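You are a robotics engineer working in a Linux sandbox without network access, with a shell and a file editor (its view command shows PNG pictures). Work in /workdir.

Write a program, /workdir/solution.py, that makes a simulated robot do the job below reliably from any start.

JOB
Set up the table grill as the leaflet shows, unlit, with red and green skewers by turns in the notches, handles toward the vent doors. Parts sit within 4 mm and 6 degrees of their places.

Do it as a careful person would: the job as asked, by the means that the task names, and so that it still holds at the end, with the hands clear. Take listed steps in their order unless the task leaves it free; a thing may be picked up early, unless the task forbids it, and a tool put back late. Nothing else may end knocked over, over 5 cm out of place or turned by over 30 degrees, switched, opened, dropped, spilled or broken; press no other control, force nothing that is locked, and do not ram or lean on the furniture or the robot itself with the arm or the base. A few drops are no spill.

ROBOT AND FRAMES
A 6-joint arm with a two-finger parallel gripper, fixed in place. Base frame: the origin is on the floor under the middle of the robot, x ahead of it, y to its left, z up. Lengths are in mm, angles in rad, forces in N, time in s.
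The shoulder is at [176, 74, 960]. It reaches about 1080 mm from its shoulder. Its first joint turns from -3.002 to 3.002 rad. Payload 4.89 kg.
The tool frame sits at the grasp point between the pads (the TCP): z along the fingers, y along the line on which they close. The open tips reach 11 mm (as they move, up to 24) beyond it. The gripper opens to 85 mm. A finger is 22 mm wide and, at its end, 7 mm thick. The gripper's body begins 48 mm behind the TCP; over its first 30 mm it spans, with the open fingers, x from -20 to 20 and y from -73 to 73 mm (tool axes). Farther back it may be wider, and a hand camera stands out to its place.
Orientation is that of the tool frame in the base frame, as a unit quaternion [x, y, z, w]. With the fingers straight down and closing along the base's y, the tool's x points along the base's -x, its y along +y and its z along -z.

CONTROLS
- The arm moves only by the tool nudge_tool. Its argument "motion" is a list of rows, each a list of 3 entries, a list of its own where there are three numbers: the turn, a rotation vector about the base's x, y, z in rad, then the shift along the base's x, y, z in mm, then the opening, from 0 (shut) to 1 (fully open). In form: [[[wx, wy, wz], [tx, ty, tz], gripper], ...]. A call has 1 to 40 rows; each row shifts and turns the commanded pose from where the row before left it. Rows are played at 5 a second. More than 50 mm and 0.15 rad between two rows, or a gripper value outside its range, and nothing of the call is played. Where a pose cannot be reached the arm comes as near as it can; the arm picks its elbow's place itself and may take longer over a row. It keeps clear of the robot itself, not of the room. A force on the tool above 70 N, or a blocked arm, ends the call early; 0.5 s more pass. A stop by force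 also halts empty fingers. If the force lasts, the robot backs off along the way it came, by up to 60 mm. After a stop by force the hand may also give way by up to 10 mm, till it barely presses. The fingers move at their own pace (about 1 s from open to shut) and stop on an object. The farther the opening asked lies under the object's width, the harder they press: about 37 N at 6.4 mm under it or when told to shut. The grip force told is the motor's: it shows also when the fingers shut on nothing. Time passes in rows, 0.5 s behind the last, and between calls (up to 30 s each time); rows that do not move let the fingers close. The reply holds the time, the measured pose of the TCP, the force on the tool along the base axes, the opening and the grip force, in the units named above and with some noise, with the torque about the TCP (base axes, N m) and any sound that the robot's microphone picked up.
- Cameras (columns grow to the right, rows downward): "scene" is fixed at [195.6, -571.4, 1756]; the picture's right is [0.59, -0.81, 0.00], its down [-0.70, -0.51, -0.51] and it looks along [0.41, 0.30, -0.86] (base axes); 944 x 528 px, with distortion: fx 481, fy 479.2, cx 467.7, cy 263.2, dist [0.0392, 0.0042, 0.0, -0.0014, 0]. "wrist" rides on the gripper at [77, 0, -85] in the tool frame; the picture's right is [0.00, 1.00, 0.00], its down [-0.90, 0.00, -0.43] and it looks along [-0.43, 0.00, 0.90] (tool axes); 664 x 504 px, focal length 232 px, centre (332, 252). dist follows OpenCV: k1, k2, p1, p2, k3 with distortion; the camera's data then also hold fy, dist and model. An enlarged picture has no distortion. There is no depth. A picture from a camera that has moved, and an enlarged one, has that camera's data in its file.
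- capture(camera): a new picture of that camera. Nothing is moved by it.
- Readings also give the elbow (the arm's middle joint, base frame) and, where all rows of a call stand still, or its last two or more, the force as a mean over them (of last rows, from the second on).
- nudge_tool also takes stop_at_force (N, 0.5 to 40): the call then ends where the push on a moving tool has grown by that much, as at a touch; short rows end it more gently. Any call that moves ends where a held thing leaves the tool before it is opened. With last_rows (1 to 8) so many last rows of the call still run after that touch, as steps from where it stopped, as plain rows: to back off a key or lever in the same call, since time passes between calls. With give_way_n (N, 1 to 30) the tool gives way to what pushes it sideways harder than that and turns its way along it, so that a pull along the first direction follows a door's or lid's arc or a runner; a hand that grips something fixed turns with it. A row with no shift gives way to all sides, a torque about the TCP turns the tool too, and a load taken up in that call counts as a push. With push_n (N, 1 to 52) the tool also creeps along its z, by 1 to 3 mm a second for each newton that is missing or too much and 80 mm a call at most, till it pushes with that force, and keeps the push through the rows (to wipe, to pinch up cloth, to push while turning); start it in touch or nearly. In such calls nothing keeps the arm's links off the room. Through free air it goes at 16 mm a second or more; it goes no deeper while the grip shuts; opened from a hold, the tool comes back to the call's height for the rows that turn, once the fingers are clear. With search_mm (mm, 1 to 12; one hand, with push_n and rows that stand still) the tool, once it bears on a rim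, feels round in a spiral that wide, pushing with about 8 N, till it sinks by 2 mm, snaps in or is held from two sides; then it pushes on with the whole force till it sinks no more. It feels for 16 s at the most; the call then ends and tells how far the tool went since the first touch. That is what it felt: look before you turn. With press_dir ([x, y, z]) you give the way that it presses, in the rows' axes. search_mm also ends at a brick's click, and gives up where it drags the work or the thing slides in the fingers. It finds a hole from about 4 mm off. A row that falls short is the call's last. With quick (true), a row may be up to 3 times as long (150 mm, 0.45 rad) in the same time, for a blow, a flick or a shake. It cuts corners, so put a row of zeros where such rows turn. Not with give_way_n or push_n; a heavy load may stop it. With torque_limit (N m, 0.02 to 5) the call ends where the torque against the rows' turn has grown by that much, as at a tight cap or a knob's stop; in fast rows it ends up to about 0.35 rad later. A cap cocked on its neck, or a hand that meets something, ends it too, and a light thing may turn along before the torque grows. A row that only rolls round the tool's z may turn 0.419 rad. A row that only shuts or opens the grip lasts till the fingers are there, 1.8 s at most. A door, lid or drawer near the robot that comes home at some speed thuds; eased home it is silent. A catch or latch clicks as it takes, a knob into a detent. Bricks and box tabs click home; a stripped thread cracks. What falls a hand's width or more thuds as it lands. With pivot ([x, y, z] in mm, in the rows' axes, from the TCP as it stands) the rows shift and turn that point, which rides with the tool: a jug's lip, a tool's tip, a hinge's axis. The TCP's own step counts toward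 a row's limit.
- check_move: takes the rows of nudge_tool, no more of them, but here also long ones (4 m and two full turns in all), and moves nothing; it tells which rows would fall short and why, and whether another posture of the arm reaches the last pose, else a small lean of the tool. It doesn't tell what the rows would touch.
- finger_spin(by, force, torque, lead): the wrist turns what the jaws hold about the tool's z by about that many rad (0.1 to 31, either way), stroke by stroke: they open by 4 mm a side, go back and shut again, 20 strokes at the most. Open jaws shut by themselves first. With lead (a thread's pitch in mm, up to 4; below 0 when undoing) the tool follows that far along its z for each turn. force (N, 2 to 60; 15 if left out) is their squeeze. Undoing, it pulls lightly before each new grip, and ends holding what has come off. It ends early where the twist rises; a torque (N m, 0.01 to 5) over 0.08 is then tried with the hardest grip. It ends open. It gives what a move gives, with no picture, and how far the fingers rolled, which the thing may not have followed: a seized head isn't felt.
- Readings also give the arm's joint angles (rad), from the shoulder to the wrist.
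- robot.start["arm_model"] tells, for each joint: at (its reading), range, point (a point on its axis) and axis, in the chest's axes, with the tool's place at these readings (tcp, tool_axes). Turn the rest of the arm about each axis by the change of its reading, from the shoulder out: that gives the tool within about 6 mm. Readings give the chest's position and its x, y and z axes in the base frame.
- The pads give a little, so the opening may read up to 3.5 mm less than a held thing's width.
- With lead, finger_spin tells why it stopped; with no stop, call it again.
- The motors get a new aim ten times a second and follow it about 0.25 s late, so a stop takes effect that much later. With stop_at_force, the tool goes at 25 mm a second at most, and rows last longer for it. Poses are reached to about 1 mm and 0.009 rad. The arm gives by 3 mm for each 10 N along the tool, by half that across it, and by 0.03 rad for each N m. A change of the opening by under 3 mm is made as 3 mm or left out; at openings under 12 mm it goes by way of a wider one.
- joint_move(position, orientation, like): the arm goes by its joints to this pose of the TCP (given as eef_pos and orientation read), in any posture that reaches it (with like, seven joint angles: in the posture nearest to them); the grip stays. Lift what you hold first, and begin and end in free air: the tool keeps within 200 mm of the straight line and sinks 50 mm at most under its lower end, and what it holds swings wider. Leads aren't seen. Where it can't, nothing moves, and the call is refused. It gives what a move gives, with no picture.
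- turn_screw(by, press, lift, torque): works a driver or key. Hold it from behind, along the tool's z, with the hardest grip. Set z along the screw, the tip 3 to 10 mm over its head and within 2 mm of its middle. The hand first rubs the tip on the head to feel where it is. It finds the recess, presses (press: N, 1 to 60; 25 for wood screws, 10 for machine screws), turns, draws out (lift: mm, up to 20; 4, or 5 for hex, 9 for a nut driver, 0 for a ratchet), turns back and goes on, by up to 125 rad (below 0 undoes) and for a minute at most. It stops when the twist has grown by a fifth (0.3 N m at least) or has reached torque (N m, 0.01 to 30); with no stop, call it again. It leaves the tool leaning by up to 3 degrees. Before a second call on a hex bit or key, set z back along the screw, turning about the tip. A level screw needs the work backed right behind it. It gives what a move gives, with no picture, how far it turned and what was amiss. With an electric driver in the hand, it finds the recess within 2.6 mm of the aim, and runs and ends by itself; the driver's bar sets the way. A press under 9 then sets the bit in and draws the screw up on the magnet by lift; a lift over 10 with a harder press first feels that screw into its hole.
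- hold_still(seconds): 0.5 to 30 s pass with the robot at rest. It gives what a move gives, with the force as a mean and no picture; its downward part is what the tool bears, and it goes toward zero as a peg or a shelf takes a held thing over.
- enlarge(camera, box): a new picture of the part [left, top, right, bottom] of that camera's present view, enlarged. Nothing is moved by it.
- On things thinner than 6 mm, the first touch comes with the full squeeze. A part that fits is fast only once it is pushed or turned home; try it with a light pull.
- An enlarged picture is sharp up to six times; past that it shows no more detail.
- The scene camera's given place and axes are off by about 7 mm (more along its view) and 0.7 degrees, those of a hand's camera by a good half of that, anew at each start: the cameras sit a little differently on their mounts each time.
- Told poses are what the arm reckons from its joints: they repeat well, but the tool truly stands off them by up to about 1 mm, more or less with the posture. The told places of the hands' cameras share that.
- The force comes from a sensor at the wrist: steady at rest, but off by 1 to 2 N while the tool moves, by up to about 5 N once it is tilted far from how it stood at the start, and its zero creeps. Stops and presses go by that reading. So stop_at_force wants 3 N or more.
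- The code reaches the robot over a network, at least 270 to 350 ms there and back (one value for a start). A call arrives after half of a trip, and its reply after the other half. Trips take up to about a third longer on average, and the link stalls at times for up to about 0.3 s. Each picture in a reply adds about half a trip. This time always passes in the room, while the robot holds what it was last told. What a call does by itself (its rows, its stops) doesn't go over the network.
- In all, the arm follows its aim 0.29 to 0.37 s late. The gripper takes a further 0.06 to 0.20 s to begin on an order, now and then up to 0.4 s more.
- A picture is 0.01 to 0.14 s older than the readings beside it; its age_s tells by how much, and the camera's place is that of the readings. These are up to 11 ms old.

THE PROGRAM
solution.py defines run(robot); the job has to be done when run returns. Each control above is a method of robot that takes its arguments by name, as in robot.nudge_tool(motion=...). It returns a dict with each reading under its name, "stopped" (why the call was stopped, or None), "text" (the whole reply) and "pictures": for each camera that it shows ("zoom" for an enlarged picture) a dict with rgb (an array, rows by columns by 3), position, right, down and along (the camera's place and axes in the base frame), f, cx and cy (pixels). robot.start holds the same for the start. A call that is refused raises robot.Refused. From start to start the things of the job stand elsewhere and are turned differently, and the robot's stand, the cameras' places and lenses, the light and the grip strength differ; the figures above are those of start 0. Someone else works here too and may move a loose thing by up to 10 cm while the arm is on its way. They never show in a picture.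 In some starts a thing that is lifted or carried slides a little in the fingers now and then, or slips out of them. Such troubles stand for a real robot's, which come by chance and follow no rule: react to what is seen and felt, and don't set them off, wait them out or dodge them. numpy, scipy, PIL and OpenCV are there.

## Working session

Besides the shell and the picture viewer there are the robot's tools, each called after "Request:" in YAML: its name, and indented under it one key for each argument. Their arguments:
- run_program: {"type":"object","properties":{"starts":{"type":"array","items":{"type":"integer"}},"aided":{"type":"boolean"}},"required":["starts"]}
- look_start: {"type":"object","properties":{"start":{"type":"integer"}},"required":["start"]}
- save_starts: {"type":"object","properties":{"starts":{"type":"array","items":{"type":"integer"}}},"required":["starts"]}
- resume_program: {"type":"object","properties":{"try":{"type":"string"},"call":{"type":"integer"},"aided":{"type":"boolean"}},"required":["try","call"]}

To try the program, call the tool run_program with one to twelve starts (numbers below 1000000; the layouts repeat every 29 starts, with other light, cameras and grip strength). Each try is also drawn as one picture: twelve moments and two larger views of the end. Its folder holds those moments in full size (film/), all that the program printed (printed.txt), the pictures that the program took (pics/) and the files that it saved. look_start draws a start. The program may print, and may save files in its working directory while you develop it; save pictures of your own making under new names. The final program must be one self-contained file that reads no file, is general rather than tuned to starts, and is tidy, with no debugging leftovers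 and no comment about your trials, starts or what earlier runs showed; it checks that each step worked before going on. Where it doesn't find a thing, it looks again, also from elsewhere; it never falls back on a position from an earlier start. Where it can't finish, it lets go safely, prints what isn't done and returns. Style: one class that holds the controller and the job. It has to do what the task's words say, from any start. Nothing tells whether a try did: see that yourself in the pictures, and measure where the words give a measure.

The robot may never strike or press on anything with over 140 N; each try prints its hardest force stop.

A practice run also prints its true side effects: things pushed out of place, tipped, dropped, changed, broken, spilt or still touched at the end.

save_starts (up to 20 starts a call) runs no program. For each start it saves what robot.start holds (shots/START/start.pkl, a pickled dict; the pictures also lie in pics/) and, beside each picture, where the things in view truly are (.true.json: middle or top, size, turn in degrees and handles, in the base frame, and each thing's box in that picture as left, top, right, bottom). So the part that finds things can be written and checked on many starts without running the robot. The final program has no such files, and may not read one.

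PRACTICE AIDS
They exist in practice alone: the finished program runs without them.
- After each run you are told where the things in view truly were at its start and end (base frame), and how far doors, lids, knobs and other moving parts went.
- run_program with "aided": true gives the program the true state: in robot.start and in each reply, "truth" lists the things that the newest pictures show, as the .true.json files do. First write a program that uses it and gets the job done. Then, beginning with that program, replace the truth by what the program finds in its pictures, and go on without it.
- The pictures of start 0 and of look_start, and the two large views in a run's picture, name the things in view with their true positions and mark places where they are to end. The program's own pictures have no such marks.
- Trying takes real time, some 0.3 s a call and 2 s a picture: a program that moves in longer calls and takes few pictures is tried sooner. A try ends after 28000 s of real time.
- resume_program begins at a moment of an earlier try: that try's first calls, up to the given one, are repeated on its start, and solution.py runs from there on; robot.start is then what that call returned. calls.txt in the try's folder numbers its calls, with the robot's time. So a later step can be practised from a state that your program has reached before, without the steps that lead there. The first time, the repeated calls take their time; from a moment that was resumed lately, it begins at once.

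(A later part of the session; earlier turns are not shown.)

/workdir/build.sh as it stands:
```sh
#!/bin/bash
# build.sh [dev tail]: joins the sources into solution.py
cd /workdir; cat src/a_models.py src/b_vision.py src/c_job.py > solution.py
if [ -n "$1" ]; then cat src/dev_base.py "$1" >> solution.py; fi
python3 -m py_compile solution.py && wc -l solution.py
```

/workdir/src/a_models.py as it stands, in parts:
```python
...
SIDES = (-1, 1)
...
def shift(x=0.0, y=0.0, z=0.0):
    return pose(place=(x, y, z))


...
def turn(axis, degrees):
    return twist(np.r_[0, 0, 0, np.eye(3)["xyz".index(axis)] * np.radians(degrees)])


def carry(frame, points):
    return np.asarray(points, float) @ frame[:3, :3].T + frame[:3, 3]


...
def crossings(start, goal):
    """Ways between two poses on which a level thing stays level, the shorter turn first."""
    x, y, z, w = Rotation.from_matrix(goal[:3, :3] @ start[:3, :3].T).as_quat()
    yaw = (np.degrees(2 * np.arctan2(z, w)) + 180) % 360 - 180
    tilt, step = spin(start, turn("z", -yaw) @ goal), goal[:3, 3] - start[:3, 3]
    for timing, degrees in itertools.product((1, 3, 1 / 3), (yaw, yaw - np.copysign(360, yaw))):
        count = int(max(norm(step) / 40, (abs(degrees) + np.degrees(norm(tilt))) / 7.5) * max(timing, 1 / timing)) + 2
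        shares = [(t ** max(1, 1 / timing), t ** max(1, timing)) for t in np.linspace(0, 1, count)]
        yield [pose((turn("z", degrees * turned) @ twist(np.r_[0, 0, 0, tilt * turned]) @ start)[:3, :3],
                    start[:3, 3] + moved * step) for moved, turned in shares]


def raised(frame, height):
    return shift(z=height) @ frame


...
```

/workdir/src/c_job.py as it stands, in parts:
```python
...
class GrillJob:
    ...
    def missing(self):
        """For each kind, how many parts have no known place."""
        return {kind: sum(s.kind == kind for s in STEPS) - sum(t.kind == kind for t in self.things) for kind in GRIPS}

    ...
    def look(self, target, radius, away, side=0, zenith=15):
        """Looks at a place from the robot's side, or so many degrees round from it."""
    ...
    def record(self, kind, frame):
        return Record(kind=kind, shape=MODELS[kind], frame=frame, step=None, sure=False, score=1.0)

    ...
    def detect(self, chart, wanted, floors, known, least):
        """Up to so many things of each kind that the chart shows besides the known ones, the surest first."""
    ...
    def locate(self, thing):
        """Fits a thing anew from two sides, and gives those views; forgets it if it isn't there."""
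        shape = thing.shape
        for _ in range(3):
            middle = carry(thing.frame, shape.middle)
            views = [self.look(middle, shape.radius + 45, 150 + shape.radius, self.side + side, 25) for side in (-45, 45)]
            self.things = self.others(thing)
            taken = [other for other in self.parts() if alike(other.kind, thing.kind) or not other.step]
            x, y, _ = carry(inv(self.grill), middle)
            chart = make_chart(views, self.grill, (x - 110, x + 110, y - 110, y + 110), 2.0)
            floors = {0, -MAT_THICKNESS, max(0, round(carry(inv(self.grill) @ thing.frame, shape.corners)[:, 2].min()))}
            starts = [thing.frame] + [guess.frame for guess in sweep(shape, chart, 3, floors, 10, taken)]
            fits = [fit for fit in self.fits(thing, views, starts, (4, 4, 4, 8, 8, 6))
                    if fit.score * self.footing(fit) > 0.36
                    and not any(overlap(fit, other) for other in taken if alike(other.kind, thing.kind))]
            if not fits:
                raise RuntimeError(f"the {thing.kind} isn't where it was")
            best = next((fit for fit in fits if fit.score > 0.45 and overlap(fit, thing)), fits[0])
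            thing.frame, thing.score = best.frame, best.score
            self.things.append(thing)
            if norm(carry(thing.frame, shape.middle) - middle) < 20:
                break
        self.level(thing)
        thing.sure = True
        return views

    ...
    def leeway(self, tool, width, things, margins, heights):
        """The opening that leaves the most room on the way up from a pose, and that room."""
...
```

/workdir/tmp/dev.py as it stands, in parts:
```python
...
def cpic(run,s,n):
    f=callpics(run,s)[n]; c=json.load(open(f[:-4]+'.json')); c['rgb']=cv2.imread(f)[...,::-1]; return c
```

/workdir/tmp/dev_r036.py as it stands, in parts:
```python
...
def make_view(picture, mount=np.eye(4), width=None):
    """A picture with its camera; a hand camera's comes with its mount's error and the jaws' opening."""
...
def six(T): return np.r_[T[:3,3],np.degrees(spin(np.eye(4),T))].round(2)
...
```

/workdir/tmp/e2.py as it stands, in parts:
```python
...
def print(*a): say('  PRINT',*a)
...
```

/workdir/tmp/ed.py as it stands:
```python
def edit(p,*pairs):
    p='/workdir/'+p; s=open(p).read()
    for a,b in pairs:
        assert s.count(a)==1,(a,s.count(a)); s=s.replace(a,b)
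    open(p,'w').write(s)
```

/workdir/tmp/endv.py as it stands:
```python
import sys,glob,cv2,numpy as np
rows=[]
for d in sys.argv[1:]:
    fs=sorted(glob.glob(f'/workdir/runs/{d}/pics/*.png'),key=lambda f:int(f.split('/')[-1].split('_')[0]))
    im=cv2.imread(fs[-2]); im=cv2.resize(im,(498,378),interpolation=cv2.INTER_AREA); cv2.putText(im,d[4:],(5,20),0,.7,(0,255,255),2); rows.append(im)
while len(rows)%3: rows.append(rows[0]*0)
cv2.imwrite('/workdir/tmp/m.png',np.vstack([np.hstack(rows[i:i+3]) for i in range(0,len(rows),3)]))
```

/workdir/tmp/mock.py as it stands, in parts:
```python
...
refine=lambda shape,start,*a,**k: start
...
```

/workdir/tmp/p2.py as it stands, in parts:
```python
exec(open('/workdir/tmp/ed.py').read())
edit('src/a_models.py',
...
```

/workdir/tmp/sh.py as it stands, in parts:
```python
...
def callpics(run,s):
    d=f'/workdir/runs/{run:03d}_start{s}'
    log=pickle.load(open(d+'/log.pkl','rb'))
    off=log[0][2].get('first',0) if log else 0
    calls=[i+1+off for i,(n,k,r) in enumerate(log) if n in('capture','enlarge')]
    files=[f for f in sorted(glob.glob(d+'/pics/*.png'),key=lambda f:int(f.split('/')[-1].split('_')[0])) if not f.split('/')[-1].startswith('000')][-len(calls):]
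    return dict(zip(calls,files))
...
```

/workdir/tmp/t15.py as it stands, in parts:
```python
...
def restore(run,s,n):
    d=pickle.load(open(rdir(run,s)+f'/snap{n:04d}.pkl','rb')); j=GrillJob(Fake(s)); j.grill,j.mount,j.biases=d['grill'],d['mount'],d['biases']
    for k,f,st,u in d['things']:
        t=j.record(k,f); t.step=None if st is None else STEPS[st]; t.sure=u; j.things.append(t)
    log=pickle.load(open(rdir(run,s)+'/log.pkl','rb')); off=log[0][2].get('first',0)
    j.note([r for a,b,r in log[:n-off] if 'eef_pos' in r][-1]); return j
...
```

```bash
cd /workdir; cat > tmp/edit_a.py <<'EOF'
exec(open('tmp/ed.py').read())
edit('src/c_job.py',
("""floors, 10, taken)]
""","""floors, 10, taken)]
            starts += [start @ turn("y", 90) for start in starts if "skewer" in thing.kind]
"""))
EOF
python3 tmp/edit_a.py; ./build.sh tmp/e2.py; cat tmp/t26.py | head -30; cat > tmp/t54.py <<'EOF'
exec(open("t26.py").read().rsplit("if __name__",1)[0])
def G(T): return six(inv(j.grill)@T).round().tolist()
for run,s,snap,a,b,kind,truth,off in ((36,117,588,588,596,'red skewer','flat',0),(36,117,610,610,617,'red skewer','flat',0),(36,117,575,575,581,'red skewer','flat',0),(36,112,548,548,555,'red skewer','flat',0),(33,54,568,568,575,'red skewer','side',0),(33,54,579,613,620,'red skewer','side',0),(33,54,579,640,647,'red skewer','side',0),(33,54,579,706,713,'red skewer','side',0)):
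    j=restore(run,s,snap); P=callpics(run,s)
    V=itertools.cycle([make_view(cpic(run,s,c),j.mount,85) for c in P if a<c<=b]); j.look=lambda *a: next(V)
    if snap==579: th=th0; j.things.append(th)
    else: th=min((t for t in j.things if t.kind==kind and not t.step),key=lambda t:carry(inv(j.grill),t.frame[:3,3])[1] if run==33 else carry(inv(j.grill),t.frame[:3,3])[0])
    F=j.fits; out=[]
    def fits(*a,**k):
        r=F(*a,**k); out[:]=[max([round(f.score,2) for f in r if (abs(f.frame[2,0])>.7)==side],default=0) for side in (False,True)]; return r
    j.fits=fits; t=time.time(); j.locate(th); th0=th
    print(run,s,a,truth,'flat/side',out,G(th.frame),round(time.time()-t,1))
EOF
cd tmp; OMP_NUM_THREADS=1 python3 t54.py
```

```text
1786 solution.py
exec(open('t15.py').read().split("if __name__")[0])
import glob
def last(run,s,k=-1): return restore(run,s,int(sorted(glob.glob(rdir(run,s)+'/snap*'))[k][-8:-4]))
if __name__=='__main__':
  for s in (42,44,38,34):
    j=last(20,s); print('==',s,[ (t.kind[:4],six(inv(j.grill)@t.frame)[[0,1,5]].round().tolist()) for t in j.things if t.kind in('mat','rail','glaze pot','vent door') and not t.step])
    for th in [t for t in j.things if t.kind=='vent door' and not t.step]:
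        oth=j.others(th); F=th.frame
        print(' door',six(inv(j.grill)@F),[p and round(p.cost,1) for p in j.staging(th,STEPS[7],oth)],bool(j.seating(th,STEPS[7],oth)))
        rows=[]
        for g in EDGE_GRIPS[0]:
            tool=F@g.taken; st=j.strain(tool,80)
            if st==np.inf: continue
            w=j.leeway(tool,g.width,oth,(10,7,4.5,3),(0,12,30,60))
            if w.room<=0: continue
            hand=hand_model(round(w.opening)); own=[round(j.gap(hand,raised(tool,h),[th]),1) for h in (0,10,20,35)]
            rows.append((round(min(w.room,j.room(tool,g.width,oth)+1,1.6*min(own)),1),round(slant(-tool[:3,2])),round(g.cost,1),round(w.room,1),w.opening,round(j.room(tool,g.width,oth),1),min(own)))
        print('  ',len(rows),sorted(rows)[::-1][:5])
36 117 588 flat flat/side [np.float64(0.72), np.float64(0.48)] [168.0, 56.0, 10.0, 0.0, -0.0, 33.0] 5.4
36 117 610 flat flat/side [np.float64(0.74), np.float64(0.6)] [167.0, 56.0, 10.0, 0.0, -0.0, 51.0] 4.7
36 117 575 flat flat/side [np.float64(0.69), np.float64(0.51)] [175.0, 59.0, 10.0, 0.0, -0.0, 0.0] 5.4
36 112 548 flat flat/side [np.float64(0.62), np.float64(0.39)] [168.0, 56.0, 10.0, 0.0, 0.0, 32.0] 4.6
33 54 568 side flat/side [np.float64(0.63), np.float64(0.63)] [224.0, -15.0, 8.0, -99.0, 46.0, 103.0] 11.5
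33 54 613 side flat/side [np.float64(0.68), np.float64(0.69)] [224.0, -15.0, 8.0, -35.0, -83.0, -41.0] 11.7
33 54 640 side flat/side [np.float64(0.61), np.float64(0.71)] [224.0, -15.0, 7.0, 35.0, 85.0, -39.0] 6.0
33 54 706 side flat/side [np.float64(0.65), np.float64(0.72)] [225.0, -16.0, 10.0, -37.0, -84.0, -37.0] 6.2
```

```bash
cd /workdir; ./build.sh; awk 'length>120{print FILENAME":"FNR": "length}' solution.py; python3 -m pyflakes solution.py 2>&1 | head; grep -n "print(\|open(\|truth\|pickle" solution.py; cp solution.py tmp/clean_r040.py
```

```text
1671 solution.py
solution.py:457: 121
solution.py:503: 122
solution.py:1147: 122
solution.py:1179: 121
solution.py:1205: 122
solution.py:1215: 122
solution.py:1302: 122
solution.py:1340: 122
python3.13: No module named pyflakes
1653:            print(f"Setback: {setback}")
1667:        print("Not in place: " + ", ".join(left) if left else "The grill is set up.")
```

```bash
cd /workdir; awk 'length>120{print FNR": "$0}' solution.py; python3 - <<'EOF'
import ast,re,collections
src=open('/workdir/solution.py').read(); t=ast.parse(src)
names=[n.name for n in ast.walk(t) if isinstance(n,(ast.FunctionDef,ast.ClassDef))]+[x.id for n in t.body if isinstance(n,ast.Assign) for a in n.targets for x in ast.walk(a) if isinstance(x,ast.Name)]
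print([n for n in names if len(re.findall(r'\b'+n+r'\b',src))<2])
for f in [n for n in ast.walk(t) if isinstance(n,ast.FunctionDef)]:
    st={x.id for x in ast.walk(f) if isinstance(x,ast.Name) and isinstance(x.ctx,ast.Store)}|{a.arg for a in f.args.args}
    ld={x.id for x in ast.walk(f) if isinstance(x,ast.Name) and isinstance(x.ctx,ast.Load)}
    if st-ld-{'_'}: print(f.name,st-ld-{'_'})
EOF
sed -n 1,149p src/b_vision.py
```

```text
457:     return [grip for s, (reaches, extras) in itertools.product(SIDES, (((8, 5.5), {}), ((3,), {"cost": 1.5, "feel": 3})))
503:         path = [frame @ shift(-side * gap, lever, -5.5) @ fingers for frame, gap in zip(poses, np.linspace(20, touch, 6))]
1147:         for thing in self.detect(chart, {kind: self.missing()[kind]}, hideout.floors, known, 0.36 if self.side else 0.45):
1179:         if thing.kind == "vent door" or norm(carry(flat, shape.corners) - carry(frame, shape.corners), axis=1).max() > 5:
1205:         fits = [self.record(thing.kind, refine(thing.shape, start, views, covers, spread, axes=axes)) for start in starts]
1215:             views = [self.look(middle, shape.radius + 45, 150 + shape.radius, self.side + side, 25) for side in (-45, 45)]
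1302:                 way_out = self.leeway(raised(goal.frame @ grip.held, lift), grip.width, others, goal.margins, (0, 12, 35))
1340:                                      cost=cost, usable=usable if checked else lambda: True) for release, cost in releases]
['run', '__init__']
crossings {'y', 'x'}
gap {'self'}
record {'self'}
hold {'self'}


# ---------------------------------------------------------------- pictures

def make_view(picture, mount=np.eye(4), width=None):
    """A picture with its camera; a hand camera's comes with its mount's error and the jaws' opening."""
    rgb, f = np.ascontiguousarray(picture["rgb"], np.uint8), float(picture["f"])
    centre = np.array([picture["cx"], picture["cy"]], float) - 0.5
    if picture.get("dist") is not None:
        lens, plain = ([[f, 0, centre[0]], [0, fy, centre[1]], [0, 0, 1]] for fy in (picture.get("fy", f), f))
        rgb = cv2.undistort(rgb, np.array(lens), np.array(picture["dist"], float), None, np.array(plain))
    left, _, right = np.linalg.svd(np.c_[picture["right"], picture["down"], picture["along"]])
    told = pose(left @ right, picture["position"])
    image = cv2.GaussianBlur(255 * (rgb / np.float32(255)) ** 0.7, (0, 0), 0.8)
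    slopes = [cv2.Sobel(image, cv2.CV_32F, dx, 1 - dx, scale=1 / 8) for dx in (1, 0)]
    grain = float(np.median(norm(slopes[0][::3, ::3], axis=2)))
    view = Record(rgb=rgb, image=image, slopes=slopes, grain=grain, f=f, centre=centre, told=told,
                  camera=told @ mount, tool=None if width is None else told @ inv(CAMERA), width=width, tints=None)
    view.free = free_pixels(view)
    return view


def project(view, points):
    local = carry(inv(view.camera), points)
    return view.f * local[..., :2] / np.maximum(local[..., 2:], 1.0) + view.centre


def blank(mask, view, bodies, frame):
    for body in bodies:
        outline = cv2.convexHull(np.clip(project(view, carry(frame, body)), -2e4, 2e4).astype(np.int32))
        cv2.fillConvexPoly(mask, outline, 0)


def free_pixels(view):
    """Where the hand is not in the picture."""
    mask = np.ones(view.rgb.shape[:2], np.uint8)
    if view.tool is not None:
        blank(mask, view, hand_model(round(view.width)).bodies, view.tool)
    return cv2.erode(mask, np.ones((9, 9)), borderValue=0, borderType=cv2.BORDER_CONSTANT)


def tints(view):
    """For each colour that a model names, where the picture shows it."""
    if view.tints is None:
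        r, g, b = np.moveaxis(cv2.GaussianBlur(view.rgb.astype(np.float32), (0, 0), 1.0) + 4, 2, 0)
        light = (r + g + b) / 3
        usual = np.percentile(light[::4, ::4], 70)
        plain = (np.abs(r / g - 1) < 0.17) & (np.abs(b / g - 1) < 0.2)
        masks = {"red": (r > 1.7 * g) & (b > 0.7 * g), "green": (g > 1.05 * r) & (g > 1.35 * b),
                 "brown": (r > 1.1 * g) & (r > 1.14 * b) & (light < 0.8 * usual),
                 "knob": (r > 1.03 * b) & (b > 0.68 * g) & (light < 0.9 * usual),
                 "brass": (b < 0.5 * g) & (r < 1.6 * g) & (r > g),
                 "wood": (r > 1.03 * g) & (r < 1.6 * g) & (b < 0.82 * g) & (b > 0.35 * g),
                 "cream": (r > 1.03 * g) & (r < 1.35 * g) & (b < 0.95 * g) & (b > 0.66 * g) & (light > usual),
                 "dark": (light < 0.6 * usual) & (r < 1.35 * g), "grey": plain & (light > 0.4 * usual),
                 "white": plain & (light > usual)}
        view.tints = {name: mask.astype(np.uint8) for name, mask in masks.items()}
    return view.tints


def sample(image, pixels):
    pixels = pixels.astype(np.float32)
    return cv2.remap(image, pixels[..., 0], pixels[..., 1], cv2.INTER_LINEAR, borderMode=cv2.BORDER_REPLICATE)


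def in_sight(view, points, covers):
    """Which points the picture shows; covers are (solid, pose, slack)."""
    pixels = project(view, points)
    size = np.array(view.rgb.shape[1::-1])
    seen = (pixels > 5).all(1) & (pixels < size - 6).all(1)
    if view.tool is not None:
        covers = [*covers, (hand_model(round(view.width)).cover, view.tool, -1.2)]
    for body, frame, slack in covers:
        if seen.any():
            back = inv(frame)
            seen[seen] = ~hides(body, carry(back, points[seen]), carry(back, view.camera[:3, 3]), slack)
    return seen


def outline(edges, frame, eye):
    """Places and directions of a model's edge points as the eye sees them."""
    points, along = carry(frame, edges[:, :3]), edges[:, 3:6] @ frame[:3, :3].T
    across = np.cross(along, unit(eye - points))
    return points + edges[:, 6:] * unit(across), along, norm(across, axis=1) > 0.3


def match(view, edges, frame, covers, reach):
    """For each edge point in sight, the likeliest edge of the picture within reach (mm) across it."""
    points, along, usable = outline(edges, frame, view.camera[:3, 3])
    usable[usable] = in_sight(view, points[usable], covers)
    if usable.sum() < 3:
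        return None
    points, along = points[usable], along[usable]
    pixels = project(view, points)
    along = unit(project(view, points + along) - pixels)
    normal = along[:, ::-1] * (1, -1)
    scale = carry(inv(view.camera), points)[:, 2] / view.f
    span = np.maximum(reach / scale, 2.0)
    step = max(0.5, span.max() / 24)
    offsets = step * np.arange(-int(span.max() / step) - 2, int(span.max() / step) + 3)
    across = lengthwise = 0
    for slide in (-2, 0, 2):
        grid = pixels[:, None] + offsets[:, None] * normal[:, None] + slide * along[:, None]
        dx, dy = sample(view.slopes[0], grid), sample(view.slopes[1], grid)
        across = across + (dx * normal[:, None, :1] + dy * normal[:, None, 1:]) / 3
        lengthwise = lengthwise + (dx * along[:, None, :1] + dy * along[:, None, 1:]) / 3
    slope = norm(across, axis=2)
    clean = np.clip((slope - 1.5 * norm(lengthwise, axis=2) - 1.5 * view.grain) / (4 + 2 * view.grain), 0, None)
    peaks = (slope[:, 1:-1] >= slope[:, 2:]) & (slope[:, 1:-1] >= slope[:, :-2])
    merit = peaks * clean[:, 1:-1] ** 0.4 * np.exp(-(offsets[1:-1] / span[:, None]) ** 2)
    rows, best = np.arange(len(points)), merit.argmax(1) + 1
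    before, top, after = (slope[rows, best + k] for k in (-1, 0, 1))
    found = offsets[best] + step * np.clip((before - after) / np.minimum(2 * (before + after - 2 * top), -1e-6), -1, 1)
    return Record(view=view, points=carry(inv(frame), points), normal=normal, scale=scale, offset=found,
                  pixels=pixels + found[:, None] * normal, trust=np.minimum(clean[rows, best], 1) * (merit.max(1) > 0))


def misfit(found, frame, reach):
    """Points, their misses (mm), each miss's gradient by the point's place, and robust weights."""
    view, points = found.view, carry(frame, found.points)
    miss = ((project(view, points) - found.pixels) * found.normal).sum(1) * found.scale
    local = carry(inv(view.camera), points)
    slope = np.c_[found.normal, -(found.normal * local[:, :2]).sum(1) / local[:, 2]] @ view.camera[:3, :3].T
    noise = np.hypot(0.2, 0.4 * found.scale)
    weight = found.trust / (1 + (miss / np.maximum(reach / 3, noise)) ** 2) / noise ** 2
    return points, miss, slope, weight * min(1.0, 40 / len(miss))


def jacobian(points, slope, frame):
    """How the misses change with a twist of the points about this frame's axes."""
    return np.c_[slope @ frame[:3, :3], np.cross(points - frame[:3, 3], slope) @ frame[:3, :3]]


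def firmness(spread):
    """The prior of a twist that is known to within so many mm and degrees."""
    return np.diag(1 / np.r_[spread[:3], np.radians(spread[3:])] ** 2)


def refine(shape, start, views, covers, spread, reaches=(4, 2.5, 1.5, 1), axes=None):
    """Fits a model to the pictures; spread is the doubt in its start pose, about the frame axes."""
    if axes is None:
        axes = shift(*carry(start, shape.middle))
    prior, change, frame = firmness(spread), np.zeros(6), start
    for reach in reaches:
        found = [match(view, shape.edges, frame, [(shape.solid, frame, 0.6), *covers], reach) for view in views]
        for _ in range(3):
            normal, gradient = prior.copy(), prior @ change
            for item in filter(None, found):
                points, miss, slope, weight = misfit(item, frame, reach)
```

```bash
cd /workdir; cat > tmp/edit_a.py <<'EOF'
exec(open('tmp/ed.py').read())
edit('src/a_models.py',
("""    return [grip for s, (reaches, extras) in itertools.product(SIDES, (((8, 5.5), {}), ((3,), {"cost": 1.5, "feel": 3})))
""","""    manners = (((8, 5.5), {}), ((3,), {"cost": 1.5, "feel": 3}))
    return [grip for s, (reaches, extras) in itertools.product(SIDES, manners)
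"""),
("""        path = [frame @ shift(-side * gap, lever, -5.5) @ fingers for frame, gap in zip(poses, np.linspace(20, touch, 6))]
""","""        gaps = np.linspace(20, touch, 6)
        path = [frame @ shift(-side * gap, lever, -5.5) @ fingers for frame, gap in zip(poses, gaps)]
"""),
("    x, y, z, w = Rotation.from_matrix(goal","    _, _, z, w = Rotation.from_matrix(goal"))
edit('src/c_job.py',
("""        for thing in self.detect(chart, {kind: self.missing()[kind]}, hideout.floors, known, 0.36 if self.side else 0.45):
""","""        wanted = {kind: self.missing()[kind]}
        for thing in self.detect(chart, wanted, hideout.floors, known, 0.36 if self.side else 0.45):
"""),
("""        if thing.kind == "vent door" or norm(carry(flat, shape.corners) - carry(frame, shape.corners), axis=1).max() > 5:
""","""        off = norm(carry(flat, shape.corners) - carry(frame, shape.corners), axis=1).max()
        if thing.kind == "vent door" or off > 5:
"""),
("""        fits = [self.record(thing.kind, refine(thing.shape, start, views, covers, spread, axes=axes)) for start in starts]
""","""        fits = [self.record(thing.kind, refine(thing.shape, start, views, covers, spread, axes=axes))
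                for start in starts]
"""),
("""            views = [self.look(middle, shape.radius + 45, 150 + shape.radius, self.side + side, 25) for side in (-45, 45)]
""","""            views = [self.look(middle, shape.radius + 45, 150 + shape.radius, self.side + side, 25)
                     for side in (-45, 45)]
"""),
("""                way_out = self.leeway(raised(goal.frame @ grip.held, lift), grip.width, others, goal.margins, (0, 12, 35))
""","""                release = raised(goal.frame @ grip.held, lift)
                way_out = self.leeway(release, grip.width, others, goal.margins, (0, 12, 35))
"""),
("""                                     cost=cost, usable=usable if checked else lambda: True) for release, cost in releases]
""","""                                     cost=cost, usable=usable if checked else lambda: True)
                              for release, cost in releases]
"""))
EOF
python3 tmp/edit_a.py; ./build.sh tmp/e2.py; OMP_NUM_THREADS=1 timeout 550 python3 tmp/mock.py 16 0 7 2>&1 | tail -3; ./build.sh; awk 'length>120{print FNR": "length}' solution.py; cp solution.py tmp/clean_r040.py; rm -rf src_r040; cp -r src src_r040; tail -5 solution.py
```

```text
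1794 solution.py
0 done 17 sim 797 cpu 40
7 done 17 sim 854 cpu 52
1679 solution.py
        print("Not in place: " + ", ".join(left) if left else "The grill is set up.")


def run(robot):
    GrillJob(robot).work()
```

Request:
run_program:
  starts: [141,144,205,310,417,529]

```text
start 141: the program ran to its end; ended at 1168 s after 598 calls; force stops 0; side effects: none; picture: runs/040_start141/film.png
truly, at the start (base frame, mm): table grill middle [713.0, -146.0, 803.0], turned -136.0 degrees; ash pan middle [998.0, 123.0, 759.0], turned -46.0 degrees; fire grate middle [885.0, 21.0, 759.0], turned -46.0 degrees; glaze pot middle [710.0, 100.0, 774.0], turned -67.0 degrees; charcoal log middle [458.0, -170.0, 761.0], turned -167.0 degrees; charcoal log middle [412.0, -215.0, 761.0], turned -167.0 degrees; charcoal log middle [366.0, -260.0, 761.0], turned -167.0 degrees; charcoal log middle [320.0, -304.0, 761.0], turned -167.0 degrees; vent door middle [828.0, 268.0, 747.0], turned -177.0 degrees; vent door middle [799.0, 189.0, 775.0], turned -136.0 degrees; notched rail middle [579.0, -8.0, 759.0], turned -136.0 degrees; notched rail middle [593.0, -37.0, 759.0], turned 47.0 degrees; tuna skewer middle [596.0, -276.0, 758.0], turned -136.0 degrees; leek skewer middle [492.0, -377.0, 758.0], turned -136.0 degrees; tuna skewer middle [561.0, -310.0, 758.0], turned -136.0 degrees; leek skewer middle [476.0, -437.0, 758.0], turned -141.0 degrees
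truly, at the end (base frame, mm): table grill middle [713.0, -146.0, 803.0], turned -136.0 degrees; ash pan middle [697.0, -128.0, 787.0], turned 44.0 degrees; fire grate middle [696.0, -129.0, 809.0], turned -136.0 degrees; glaze pot middle [771.0, -206.0, 840.0], turned -92.0 degrees; charcoal log middle [752.0, -101.0, 816.0], turned 122.0 degrees; charcoal log middle [669.0, -183.0, 816.0], turned 122.0 degrees; charcoal log middle [724.0, -73.0, 816.0], turned 122.0 degrees; charcoal log middle [640.0, -155.0, 816.0], turned 122.0 degrees; vent door middle [590.0, -104.0, 800.0], turned -136.0 degrees; vent door middle [676.0, -21.0, 800.0], turned -136.0 degrees; notched rail middle [663.0, -95.0, 859.0], turned -136.0 degrees; notched rail middle [729.0, -162.0, 859.0], turned -136.0 degrees; tuna skewer middle [640.0, -153.0, 864.0], turned -136.0 degrees; leek skewer middle [721.0, -73.0, 864.0], turned -136.0 degrees; tuna skewer middle [748.0, -47.0, 864.0], turned -136.0 degrees; leek skewer middle [666.0, -125.0, 864.0], turned -136.0 degrees
Setback: the fingers didn't get the ash pan
Setback: the log slipped out of the fingers
The grill is set up.

start 144: the program ran to its end; ended at 1286 s after 684 calls; force stops 0; side effects: none; picture: runs/040_start144/film.png
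truly, at the start (base frame, mm): table grill middle [429.0, -559.0, 803.0], turned 178.0 degrees; ash pan middle [850.0, -587.0, 759.0], turned -13.0 degrees; fire grate middle [668.0, -568.0, 759.0], turned -92.0 degrees; glaze pot middle [648.0, -380.0, 774.0], turned -117.0 degrees; charcoal log middle [234.0, -393.0, 761.0], turned 149.0 degrees; charcoal log middle [170.0, -391.0, 761.0], turned 149.0 degrees; charcoal log middle [106.0, -389.0, 761.0], turned 149.0 degrees; charcoal log middle [42.0, -387.0, 761.0], turned 149.0 degrees; vent door middle [851.0, -341.0, 746.0], turned -83.0 degrees; vent door middle [742.0, -380.0, 760.0], turned 91.0 degrees; notched rail middle [435.0, -367.0, 759.0], turned 178.0 degrees; notched rail middle [433.0, -407.0, 759.0], turned 178.0 degrees; tuna skewer middle [253.0, -566.0, 758.0], turned 178.0 degrees; leek skewer middle [109.0, -561.0, 758.0], turned 178.0 degrees; tuna skewer middle [205.0, -565.0, 758.0], turned 178.0 degrees; leek skewer middle [61.0, -560.0, 758.0], turned 178.0 degrees
truly, at the end (base frame, mm): table grill middle [429.0, -559.0, 803.0], turned 178.0 degrees; ash pan middle [430.0, -536.0, 787.0], turned 178.0 degrees; fire grate middle [430.0, -535.0, 809.0], turned 178.0 degrees; glaze pot middle [426.0, -643.0, 840.0], turned -134.0 degrees; charcoal log middle [487.0, -557.0, 816.0], turned 90.0 degrees; charcoal log middle [371.0, -553.0, 816.0], turned 90.0 degrees; charcoal log middle [489.0, -517.0, 816.0], turned 90.0 degrees; charcoal log middle [371.0, -513.0, 816.0], turned 90.0 degrees; vent door middle [492.0, -446.0, 801.0], turned 178.0 degrees; vent door middle [373.0, -442.0, 801.0], turned 178.0 degrees; notched rail middle [431.0, -489.0, 859.0], turned 178.0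 degrees; notched rail middle [428.0, -581.0, 859.0], turned 178.0 degrees; tuna skewer middle [373.0, -511.0, 864.0], turned 178.0 degrees; leek skewer middle [487.0, -515.0, 864.0], turned 178.0 degrees; tuna skewer middle [525.0, -515.0, 864.0], turned 178.0 degrees; leek skewer middle [411.0, -512.0, 864.0], turned 178.0 degrees
Setback: the fire grate slipped out of the fingers
Setback: no way leads there
Setback: no way leads there
The grill is set up.

start 205: the program ran to its end; ended at 1310 s after 640 calls; force stops 0; side effects: none; picture: runs/040_start205/film.png
truly, at the start (base frame, mm): table grill middle [615.0, -374.0, 803.0], turned -135.0 degrees; ash pan middle [935.0, -67.0, 759.0], turned 16.0 degrees; fire grate middle [785.0, -205.0, 759.0], turned -45.0 degrees; glaze pot middle [610.0, -98.0, 774.0], turned -66.0 degrees; charcoal log middle [361.0, -403.0, 761.0], turned -164.0 degrees; charcoal log middle [315.0, -448.0, 761.0], turned -164.0 degrees; charcoal log middle [270.0, -494.0, 761.0], turned -164.0 degrees; charcoal log middle [225.0, -539.0, 761.0], turned -164.0 degrees; vent door middle [796.0, 82.0, 746.0], turned 60.0 degrees; vent door middle [696.0, -39.0, 775.0], turned -135.0 degrees; notched rail middle [479.0, -238.0, 759.0], turned -135.0 degrees; notched rail middle [507.0, -267.0, 759.0], turned -135.0 degrees; tuna skewer middle [528.0, -540.0, 758.0], turned -136.0 degrees; leek skewer middle [398.0, -609.0, 758.0], turned -135.0 degrees; tuna skewer middle [466.0, -541.0, 758.0], turned -135.0 degrees; leek skewer middle [364.0, -643.0, 758.0], turned -135.0 degrees
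truly, at the end (base frame, mm): table grill middle [615.0, -374.0, 803.0], turned -135.0 degrees; ash pan middle [597.0, -357.0, 787.0], turned 45.0 degrees; fire grate middle [597.0, -357.0, 809.0], turned -135.0 degrees; glaze pot middle [674.0, -433.0, 840.0], turned -89.0 degrees; charcoal log middle [655.0, -329.0, 816.0], turned 120.0 degrees; charcoal log middle [570.0, -413.0, 816.0], turned 120.0 degrees; charcoal log middle [625.0, -301.0, 816.0], turned 120.0 degrees; charcoal log middle [542.0, -384.0, 816.0], turned 120.0 degrees; vent door middle [491.0, -336.0, 800.0], turned -135.0 degrees; vent door middle [576.0, -251.0, 800.0], turned -135.0 degrees; notched rail middle [564.0, -324.0, 859.0], turned -135.0 degrees; notched rail middle [631.0, -389.0, 859.0], turned -135.0 degrees; tuna skewer middle [543.0, -383.0, 864.0], turned -134.0 degrees; leek skewer middle [623.0, -302.0, 864.0], turned -134.0 degrees; tuna skewer middle [648.0, -273.0, 864.0], turned -134.0 degrees; leek skewer middle [568.0, -355.0, 864.0], turned -134.0 degrees
Setback: the log slipped out of the fingers
Setback: the red skewer has moved
Setback: the green skewer slipped out of the fingers
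The grill is set up.

start 310: the program ran to its end; ended at 1027 s after 541 calls; force stops 0; side effects: none; picture: runs/040_start310/film.png
truly, at the start (base frame, mm): table grill middle [587.0, -345.0, 803.0], turned -135.0 degrees; ash pan middle [937.0, -66.0, 759.0], turned 144.0 degrees; fire grate middle [820.0, -210.0, 759.0], turned -54.0 degrees; glaze pot middle [579.0, -91.0, 774.0], turned 22.0 degrees; charcoal log middle [333.0, -373.0, 761.0], turned 156.0 degrees; charcoal log middle [288.0, -418.0, 761.0], turned 156.0 degrees; charcoal log middle [243.0, -463.0, 761.0], turned 156.0 degrees; charcoal log middle [197.0, -509.0, 761.0], turned 156.0 degrees; vent door middle [733.0, 54.0, 775.0], turned -135.0 degrees; vent door middle [669.0, -9.0, 775.0], turned -135.0 degrees; notched rail middle [374.0, -230.0, 751.0], turned 45.0 degrees; notched rail middle [480.0, -237.0, 759.0], turned -135.0 degrees; tuna skewer middle [472.0, -477.0, 758.0], turned -135.0 degrees; leek skewer middle [370.0, -579.0, 758.0], turned -135.0 degrees; tuna skewer middle [438.0, -511.0, 758.0], turned -135.0 degrees; leek skewer middle [336.0, -613.0, 758.0], turned -135.0 degrees
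truly, at the end (base frame, mm): table grill middle [587.0, -345.0, 803.0], turned -135.0 degrees; ash pan middle [570.0, -328.0, 787.0], turned 45.0 degrees; fire grate middle [571.0, -328.0, 809.0], turned -135.0 degrees; glaze pot middle [647.0, -403.0, 840.0], turned 5.0 degrees; charcoal log middle [626.0, -302.0, 816.0], turned 137.0 degrees; charcoal log middle [544.0, -383.0, 816.0], turned 137.0 degrees; charcoal log middle [597.0, -273.0, 816.0], turned 137.0 degrees; charcoal log middle [514.0, -355.0, 816.0], turned 137.0 degrees; vent door middle [464.0, -305.0, 801.0], turned -135.0 degrees; vent door middle [549.0, -220.0, 801.0], turned -135.0 degrees; notched rail middle [537.0, -294.0, 859.0], turned 45.0 degrees; notched rail middle [603.0, -360.0, 859.0], turned -135.0 degrees; tuna skewer middle [515.0, -353.0, 864.0], turned -135.0 degrees; leek skewer middle [595.0, -272.0, 864.0], turned -135.0 degrees; tuna skewer middle [622.0, -245.0, 864.0], turned -135.0 degrees; leek skewer middle [541.0, -326.0, 864.0], turned -135.0 degrees
The grill is set up.

start 417: the program ran to its end; ended at 1144 s after 563 calls; force stops 0; side effects: none; picture: runs/040_start417/film.png
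truly, at the start (base frame, mm): table grill middle [622.0, -436.0, 803.0], turned -135.0 degrees; ash pan middle [921.0, -138.0, 759.0], turned 127.0 degrees; fire grate middle [792.0, -267.0, 759.0], turned -45.0 degrees; glaze pot middle [645.0, -193.0, 774.0], turned 153.0 degrees; charcoal log middle [368.0, -466.0, 761.0], turned -165.0 degrees; charcoal log middle [323.0, -511.0, 761.0], turned -165.0 degrees; charcoal log middle [278.0, -556.0, 761.0], turned -165.0 degrees; charcoal log middle [233.0, -602.0, 761.0], turned -165.0 degrees; vent door middle [750.0, -5.0, 747.0], turned -102.0 degrees; vent door middle [749.0, -86.0, 761.0], turned -34.0 degrees; notched rail middle [485.0, -281.0, 759.0], turned 39.0 degrees; notched rail middle [514.0, -329.0, 759.0], turned -135.0 degrees; tuna skewer middle [508.0, -569.0, 758.0], turned -135.0 degrees; leek skewer middle [406.0, -671.0, 758.0], turned -135.0 degrees; tuna skewer middle [474.0, -603.0, 758.0], turned -135.0 degrees; leek skewer middle [372.0, -705.0, 758.0], turned -135.0 degrees
truly, at the end (base frame, mm): table grill middle [623.0, -436.0, 803.0], turned -135.0 degrees; ash pan middle [605.0, -419.0, 787.0], turned 45.0 degrees; fire grate middle [605.0, -419.0, 809.0], turned -135.0 degrees; glaze pot middle [682.0, -494.0, 840.0], turned 134.0 degrees; charcoal log middle [661.0, -392.0, 816.0], turned 135.0 degrees; charcoal log middle [578.0, -476.0, 816.0], turned 135.0 degrees; charcoal log middle [632.0, -363.0, 816.0], turned 135.0 degrees; charcoal log middle [549.0, -445.0, 816.0], turned 135.0 degrees; vent door middle [583.0, -313.0, 800.0], turned -135.0 degrees; vent door middle [499.0, -398.0, 800.0], turned -135.0 degrees; notched rail middle [572.0, -387.0, 859.0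], turned -135.0 degrees; notched rail middle [638.0, -452.0, 859.0], turned -135.0 degrees; tuna skewer middle [549.0, -444.0, 864.0], turned -135.0 degrees; leek skewer middle [630.0, -364.0, 864.0], turned -135.0 degrees; tuna skewer middle [656.0, -336.0, 864.0], turned -135.0 degrees; leek skewer middle [576.0, -417.0, 864.0], turned -135.0 degrees
The grill is set up.

start 529: the program ran to its end; ended at 1380 s after 684 calls; force stops 0; side effects: none; picture: runs/040_start529/film.png
truly, at the start (base frame, mm): table grill middle [483.0, 654.0, 803.0], turned -45.0 degrees; ash pan middle [195.0, 986.0, 759.0], turned 72.0 degrees; fire grate middle [372.0, 841.0, 759.0], turned -137.0 degrees; glaze pot middle [165.0, 653.0, 770.0], turned 64.0 degrees; charcoal log middle [511.0, 399.0, 761.0], turned -111.0 degrees; charcoal log middle [556.0, 354.0, 761.0], turned -111.0 degrees; charcoal log middle [602.0, 309.0, 761.0], turned -111.0 degrees; charcoal log middle [647.0, 263.0, 761.0], turned -111.0 degrees; vent door middle [123.0, 742.0, 760.0], turned -140.0 degrees; vent door middle [253.0, 690.0, 753.0], turned -103.0 degrees; notched rail middle [347.0, 518.0, 759.0], turned -45.0 degrees; notched rail middle [375.0, 546.0, 759.0], turned -45.0 degrees; tuna skewer middle [615.0, 538.0, 758.0], turned -45.0 degrees; leek skewer middle [717.0, 436.0, 758.0], turned -45.0 degrees; tuna skewer middle [640.0, 494.0, 758.0], turned -37.0 degrees; leek skewer middle [796.0, 444.0, 758.0], turned 126.0 degrees
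truly, at the end (base frame, mm): table grill middle [483.0, 654.0, 803.0], turned -45.0 degrees; ash pan middle [466.0, 637.0, 787.0], turned -45.0 degrees; fire grate middle [466.0, 637.0, 809.0], turned -45.0 degrees; glaze pot middle [542.0, 713.0, 840.0], turned 27.0 degrees; charcoal log middle [439.0, 693.0, 816.0], turned -135.0 degrees; charcoal log middle [522.0, 609.0, 816.0], turned -135.0 degrees; charcoal log middle [410.0, 664.0, 816.0], turned -135.0 degrees; charcoal log middle [493.0, 581.0, 816.0], turned -135.0 degrees; vent door middle [444.0, 530.0, 800.0], turned -45.0 degrees; vent door middle [359.0, 615.0, 800.0], turned -45.0 degrees; notched rail middle [433.0, 604.0, 859.0], turned -45.0 degrees; notched rail middle [498.0, 669.0, 859.0], turned -45.0 degrees; tuna skewer middle [491.0, 581.0, 863.0], turned -45.0 degrees; leek skewer middle [410.0, 662.0, 864.0], turned -45.0 degrees; tuna skewer middle [384.0, 689.0, 864.0], turned -45.0 degrees; leek skewer middle [517.0, 553.0, 864.0], turned -45.0 degrees
Setback: the log slipped out of the fingers
Setback: the green skewer slipped out of the fingers
The grill is set up.
```

```bash
cd /workdir; cmp solution.py tmp/clean_r040.py && echo same; python3 tmp/chk.py <<'EOF'
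141|713 -146 -136|pan 697 -128 787 44;grate 696 -129 809 -136;pot 771 -206 840;log 752 -101 816 669 -183 816 724 -73 816 640 -155 816;door 590 -104 800 -136 676 -21 800 -136;rail 663 -95 859 -136 729 -162 859 -136;red 640 -153 864 -136 748 -47 864 -136;green 721 -73 864 -136 666 -125 864 -136
144|429 -559 178|pan 430 -536 787 178;grate 430 -535 809 178;pot 426 -643 840;log 487 -557 816 371 -553 816 489 -517 816 371 -513 816;door 492 -446 801 178 373 -442 801 178;rail 431 -489 859 178 428 -581 859 178;red 373 -511 864 178 525 -515 864 178;green 487 -515 864 178 411 -512 864 178
205|615 -374 -135|pan 597 -357 787 45;grate 597 -357 809 -135;pot 674 -433 840;log 655 -329 816 570 -413 816 625 -301 816 542 -384 816;door 491 -336 800 -135 576 -251 800 -135;rail 564 -324 859 -135 631 -389 859 -135;red 543 -383 864 -134 648 -273 864 -134;green 623 -302 864 -134 568 -355 864 -134
310|587 -345 -135|pan 570 -328 787 45;grate 571 -328 809 -135;pot 647 -403 840;log 626 -302 816 544 -383 816 597 -273 816 514 -355 816;door 464 -305 801 -135 549 -220 801 -135;rail 537 -294 859 45 603 -360 859 -135;red 515 -353 864 -135 622 -245 864 -135;green 595 -272 864 -135 541 -326 864 -135
417|623 -436 -135|pan 605 -419 787 45;grate 605 -419 809 -135;pot 682 -494 840;log 661 -392 816 578 -476 816 632 -363 816 549 -445 816;door 583 -313 800 -135 499 -398 800 -135;rail 572 -387 859 -135 638 -452 859 -135;red 549 -444 864 -135 656 -336 864 -135;green 630 -364 864 -135 576 -417 864 -135
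529|483 654 -45|pan 466 637 787 -45;grate 466 637 809 -45;pot 542 713 840;log 439 693 816 522 609 816 410 664 816 493 581 816;door 444 530 800 -45 359 615 800 -45;rail 433 604 859 -45 498 669 859 -45;red 491 581 863 -45 384 689 864 -45;green 410 662 864 -45 517 553 864 -45
EOF
python3 tmp/endv.py 040_start141 040_start144 040_start205 040_start310 040_start417 040_start529
```

```text
same
141 n 15 max mm 1.5 max deg 0 []
144 n 15 max mm 2.0 max deg 0 []
205 n 15 max mm 2.6 max deg 1 [('log', np.float64(2.6), 0)]
310 n 15 max mm 2.2 max deg 0 []
417 n 15 max mm 2.6 max deg 0 [('log', np.float64(2.6), 0)]
529 n 15 max mm 1.7 max deg 0 []
```

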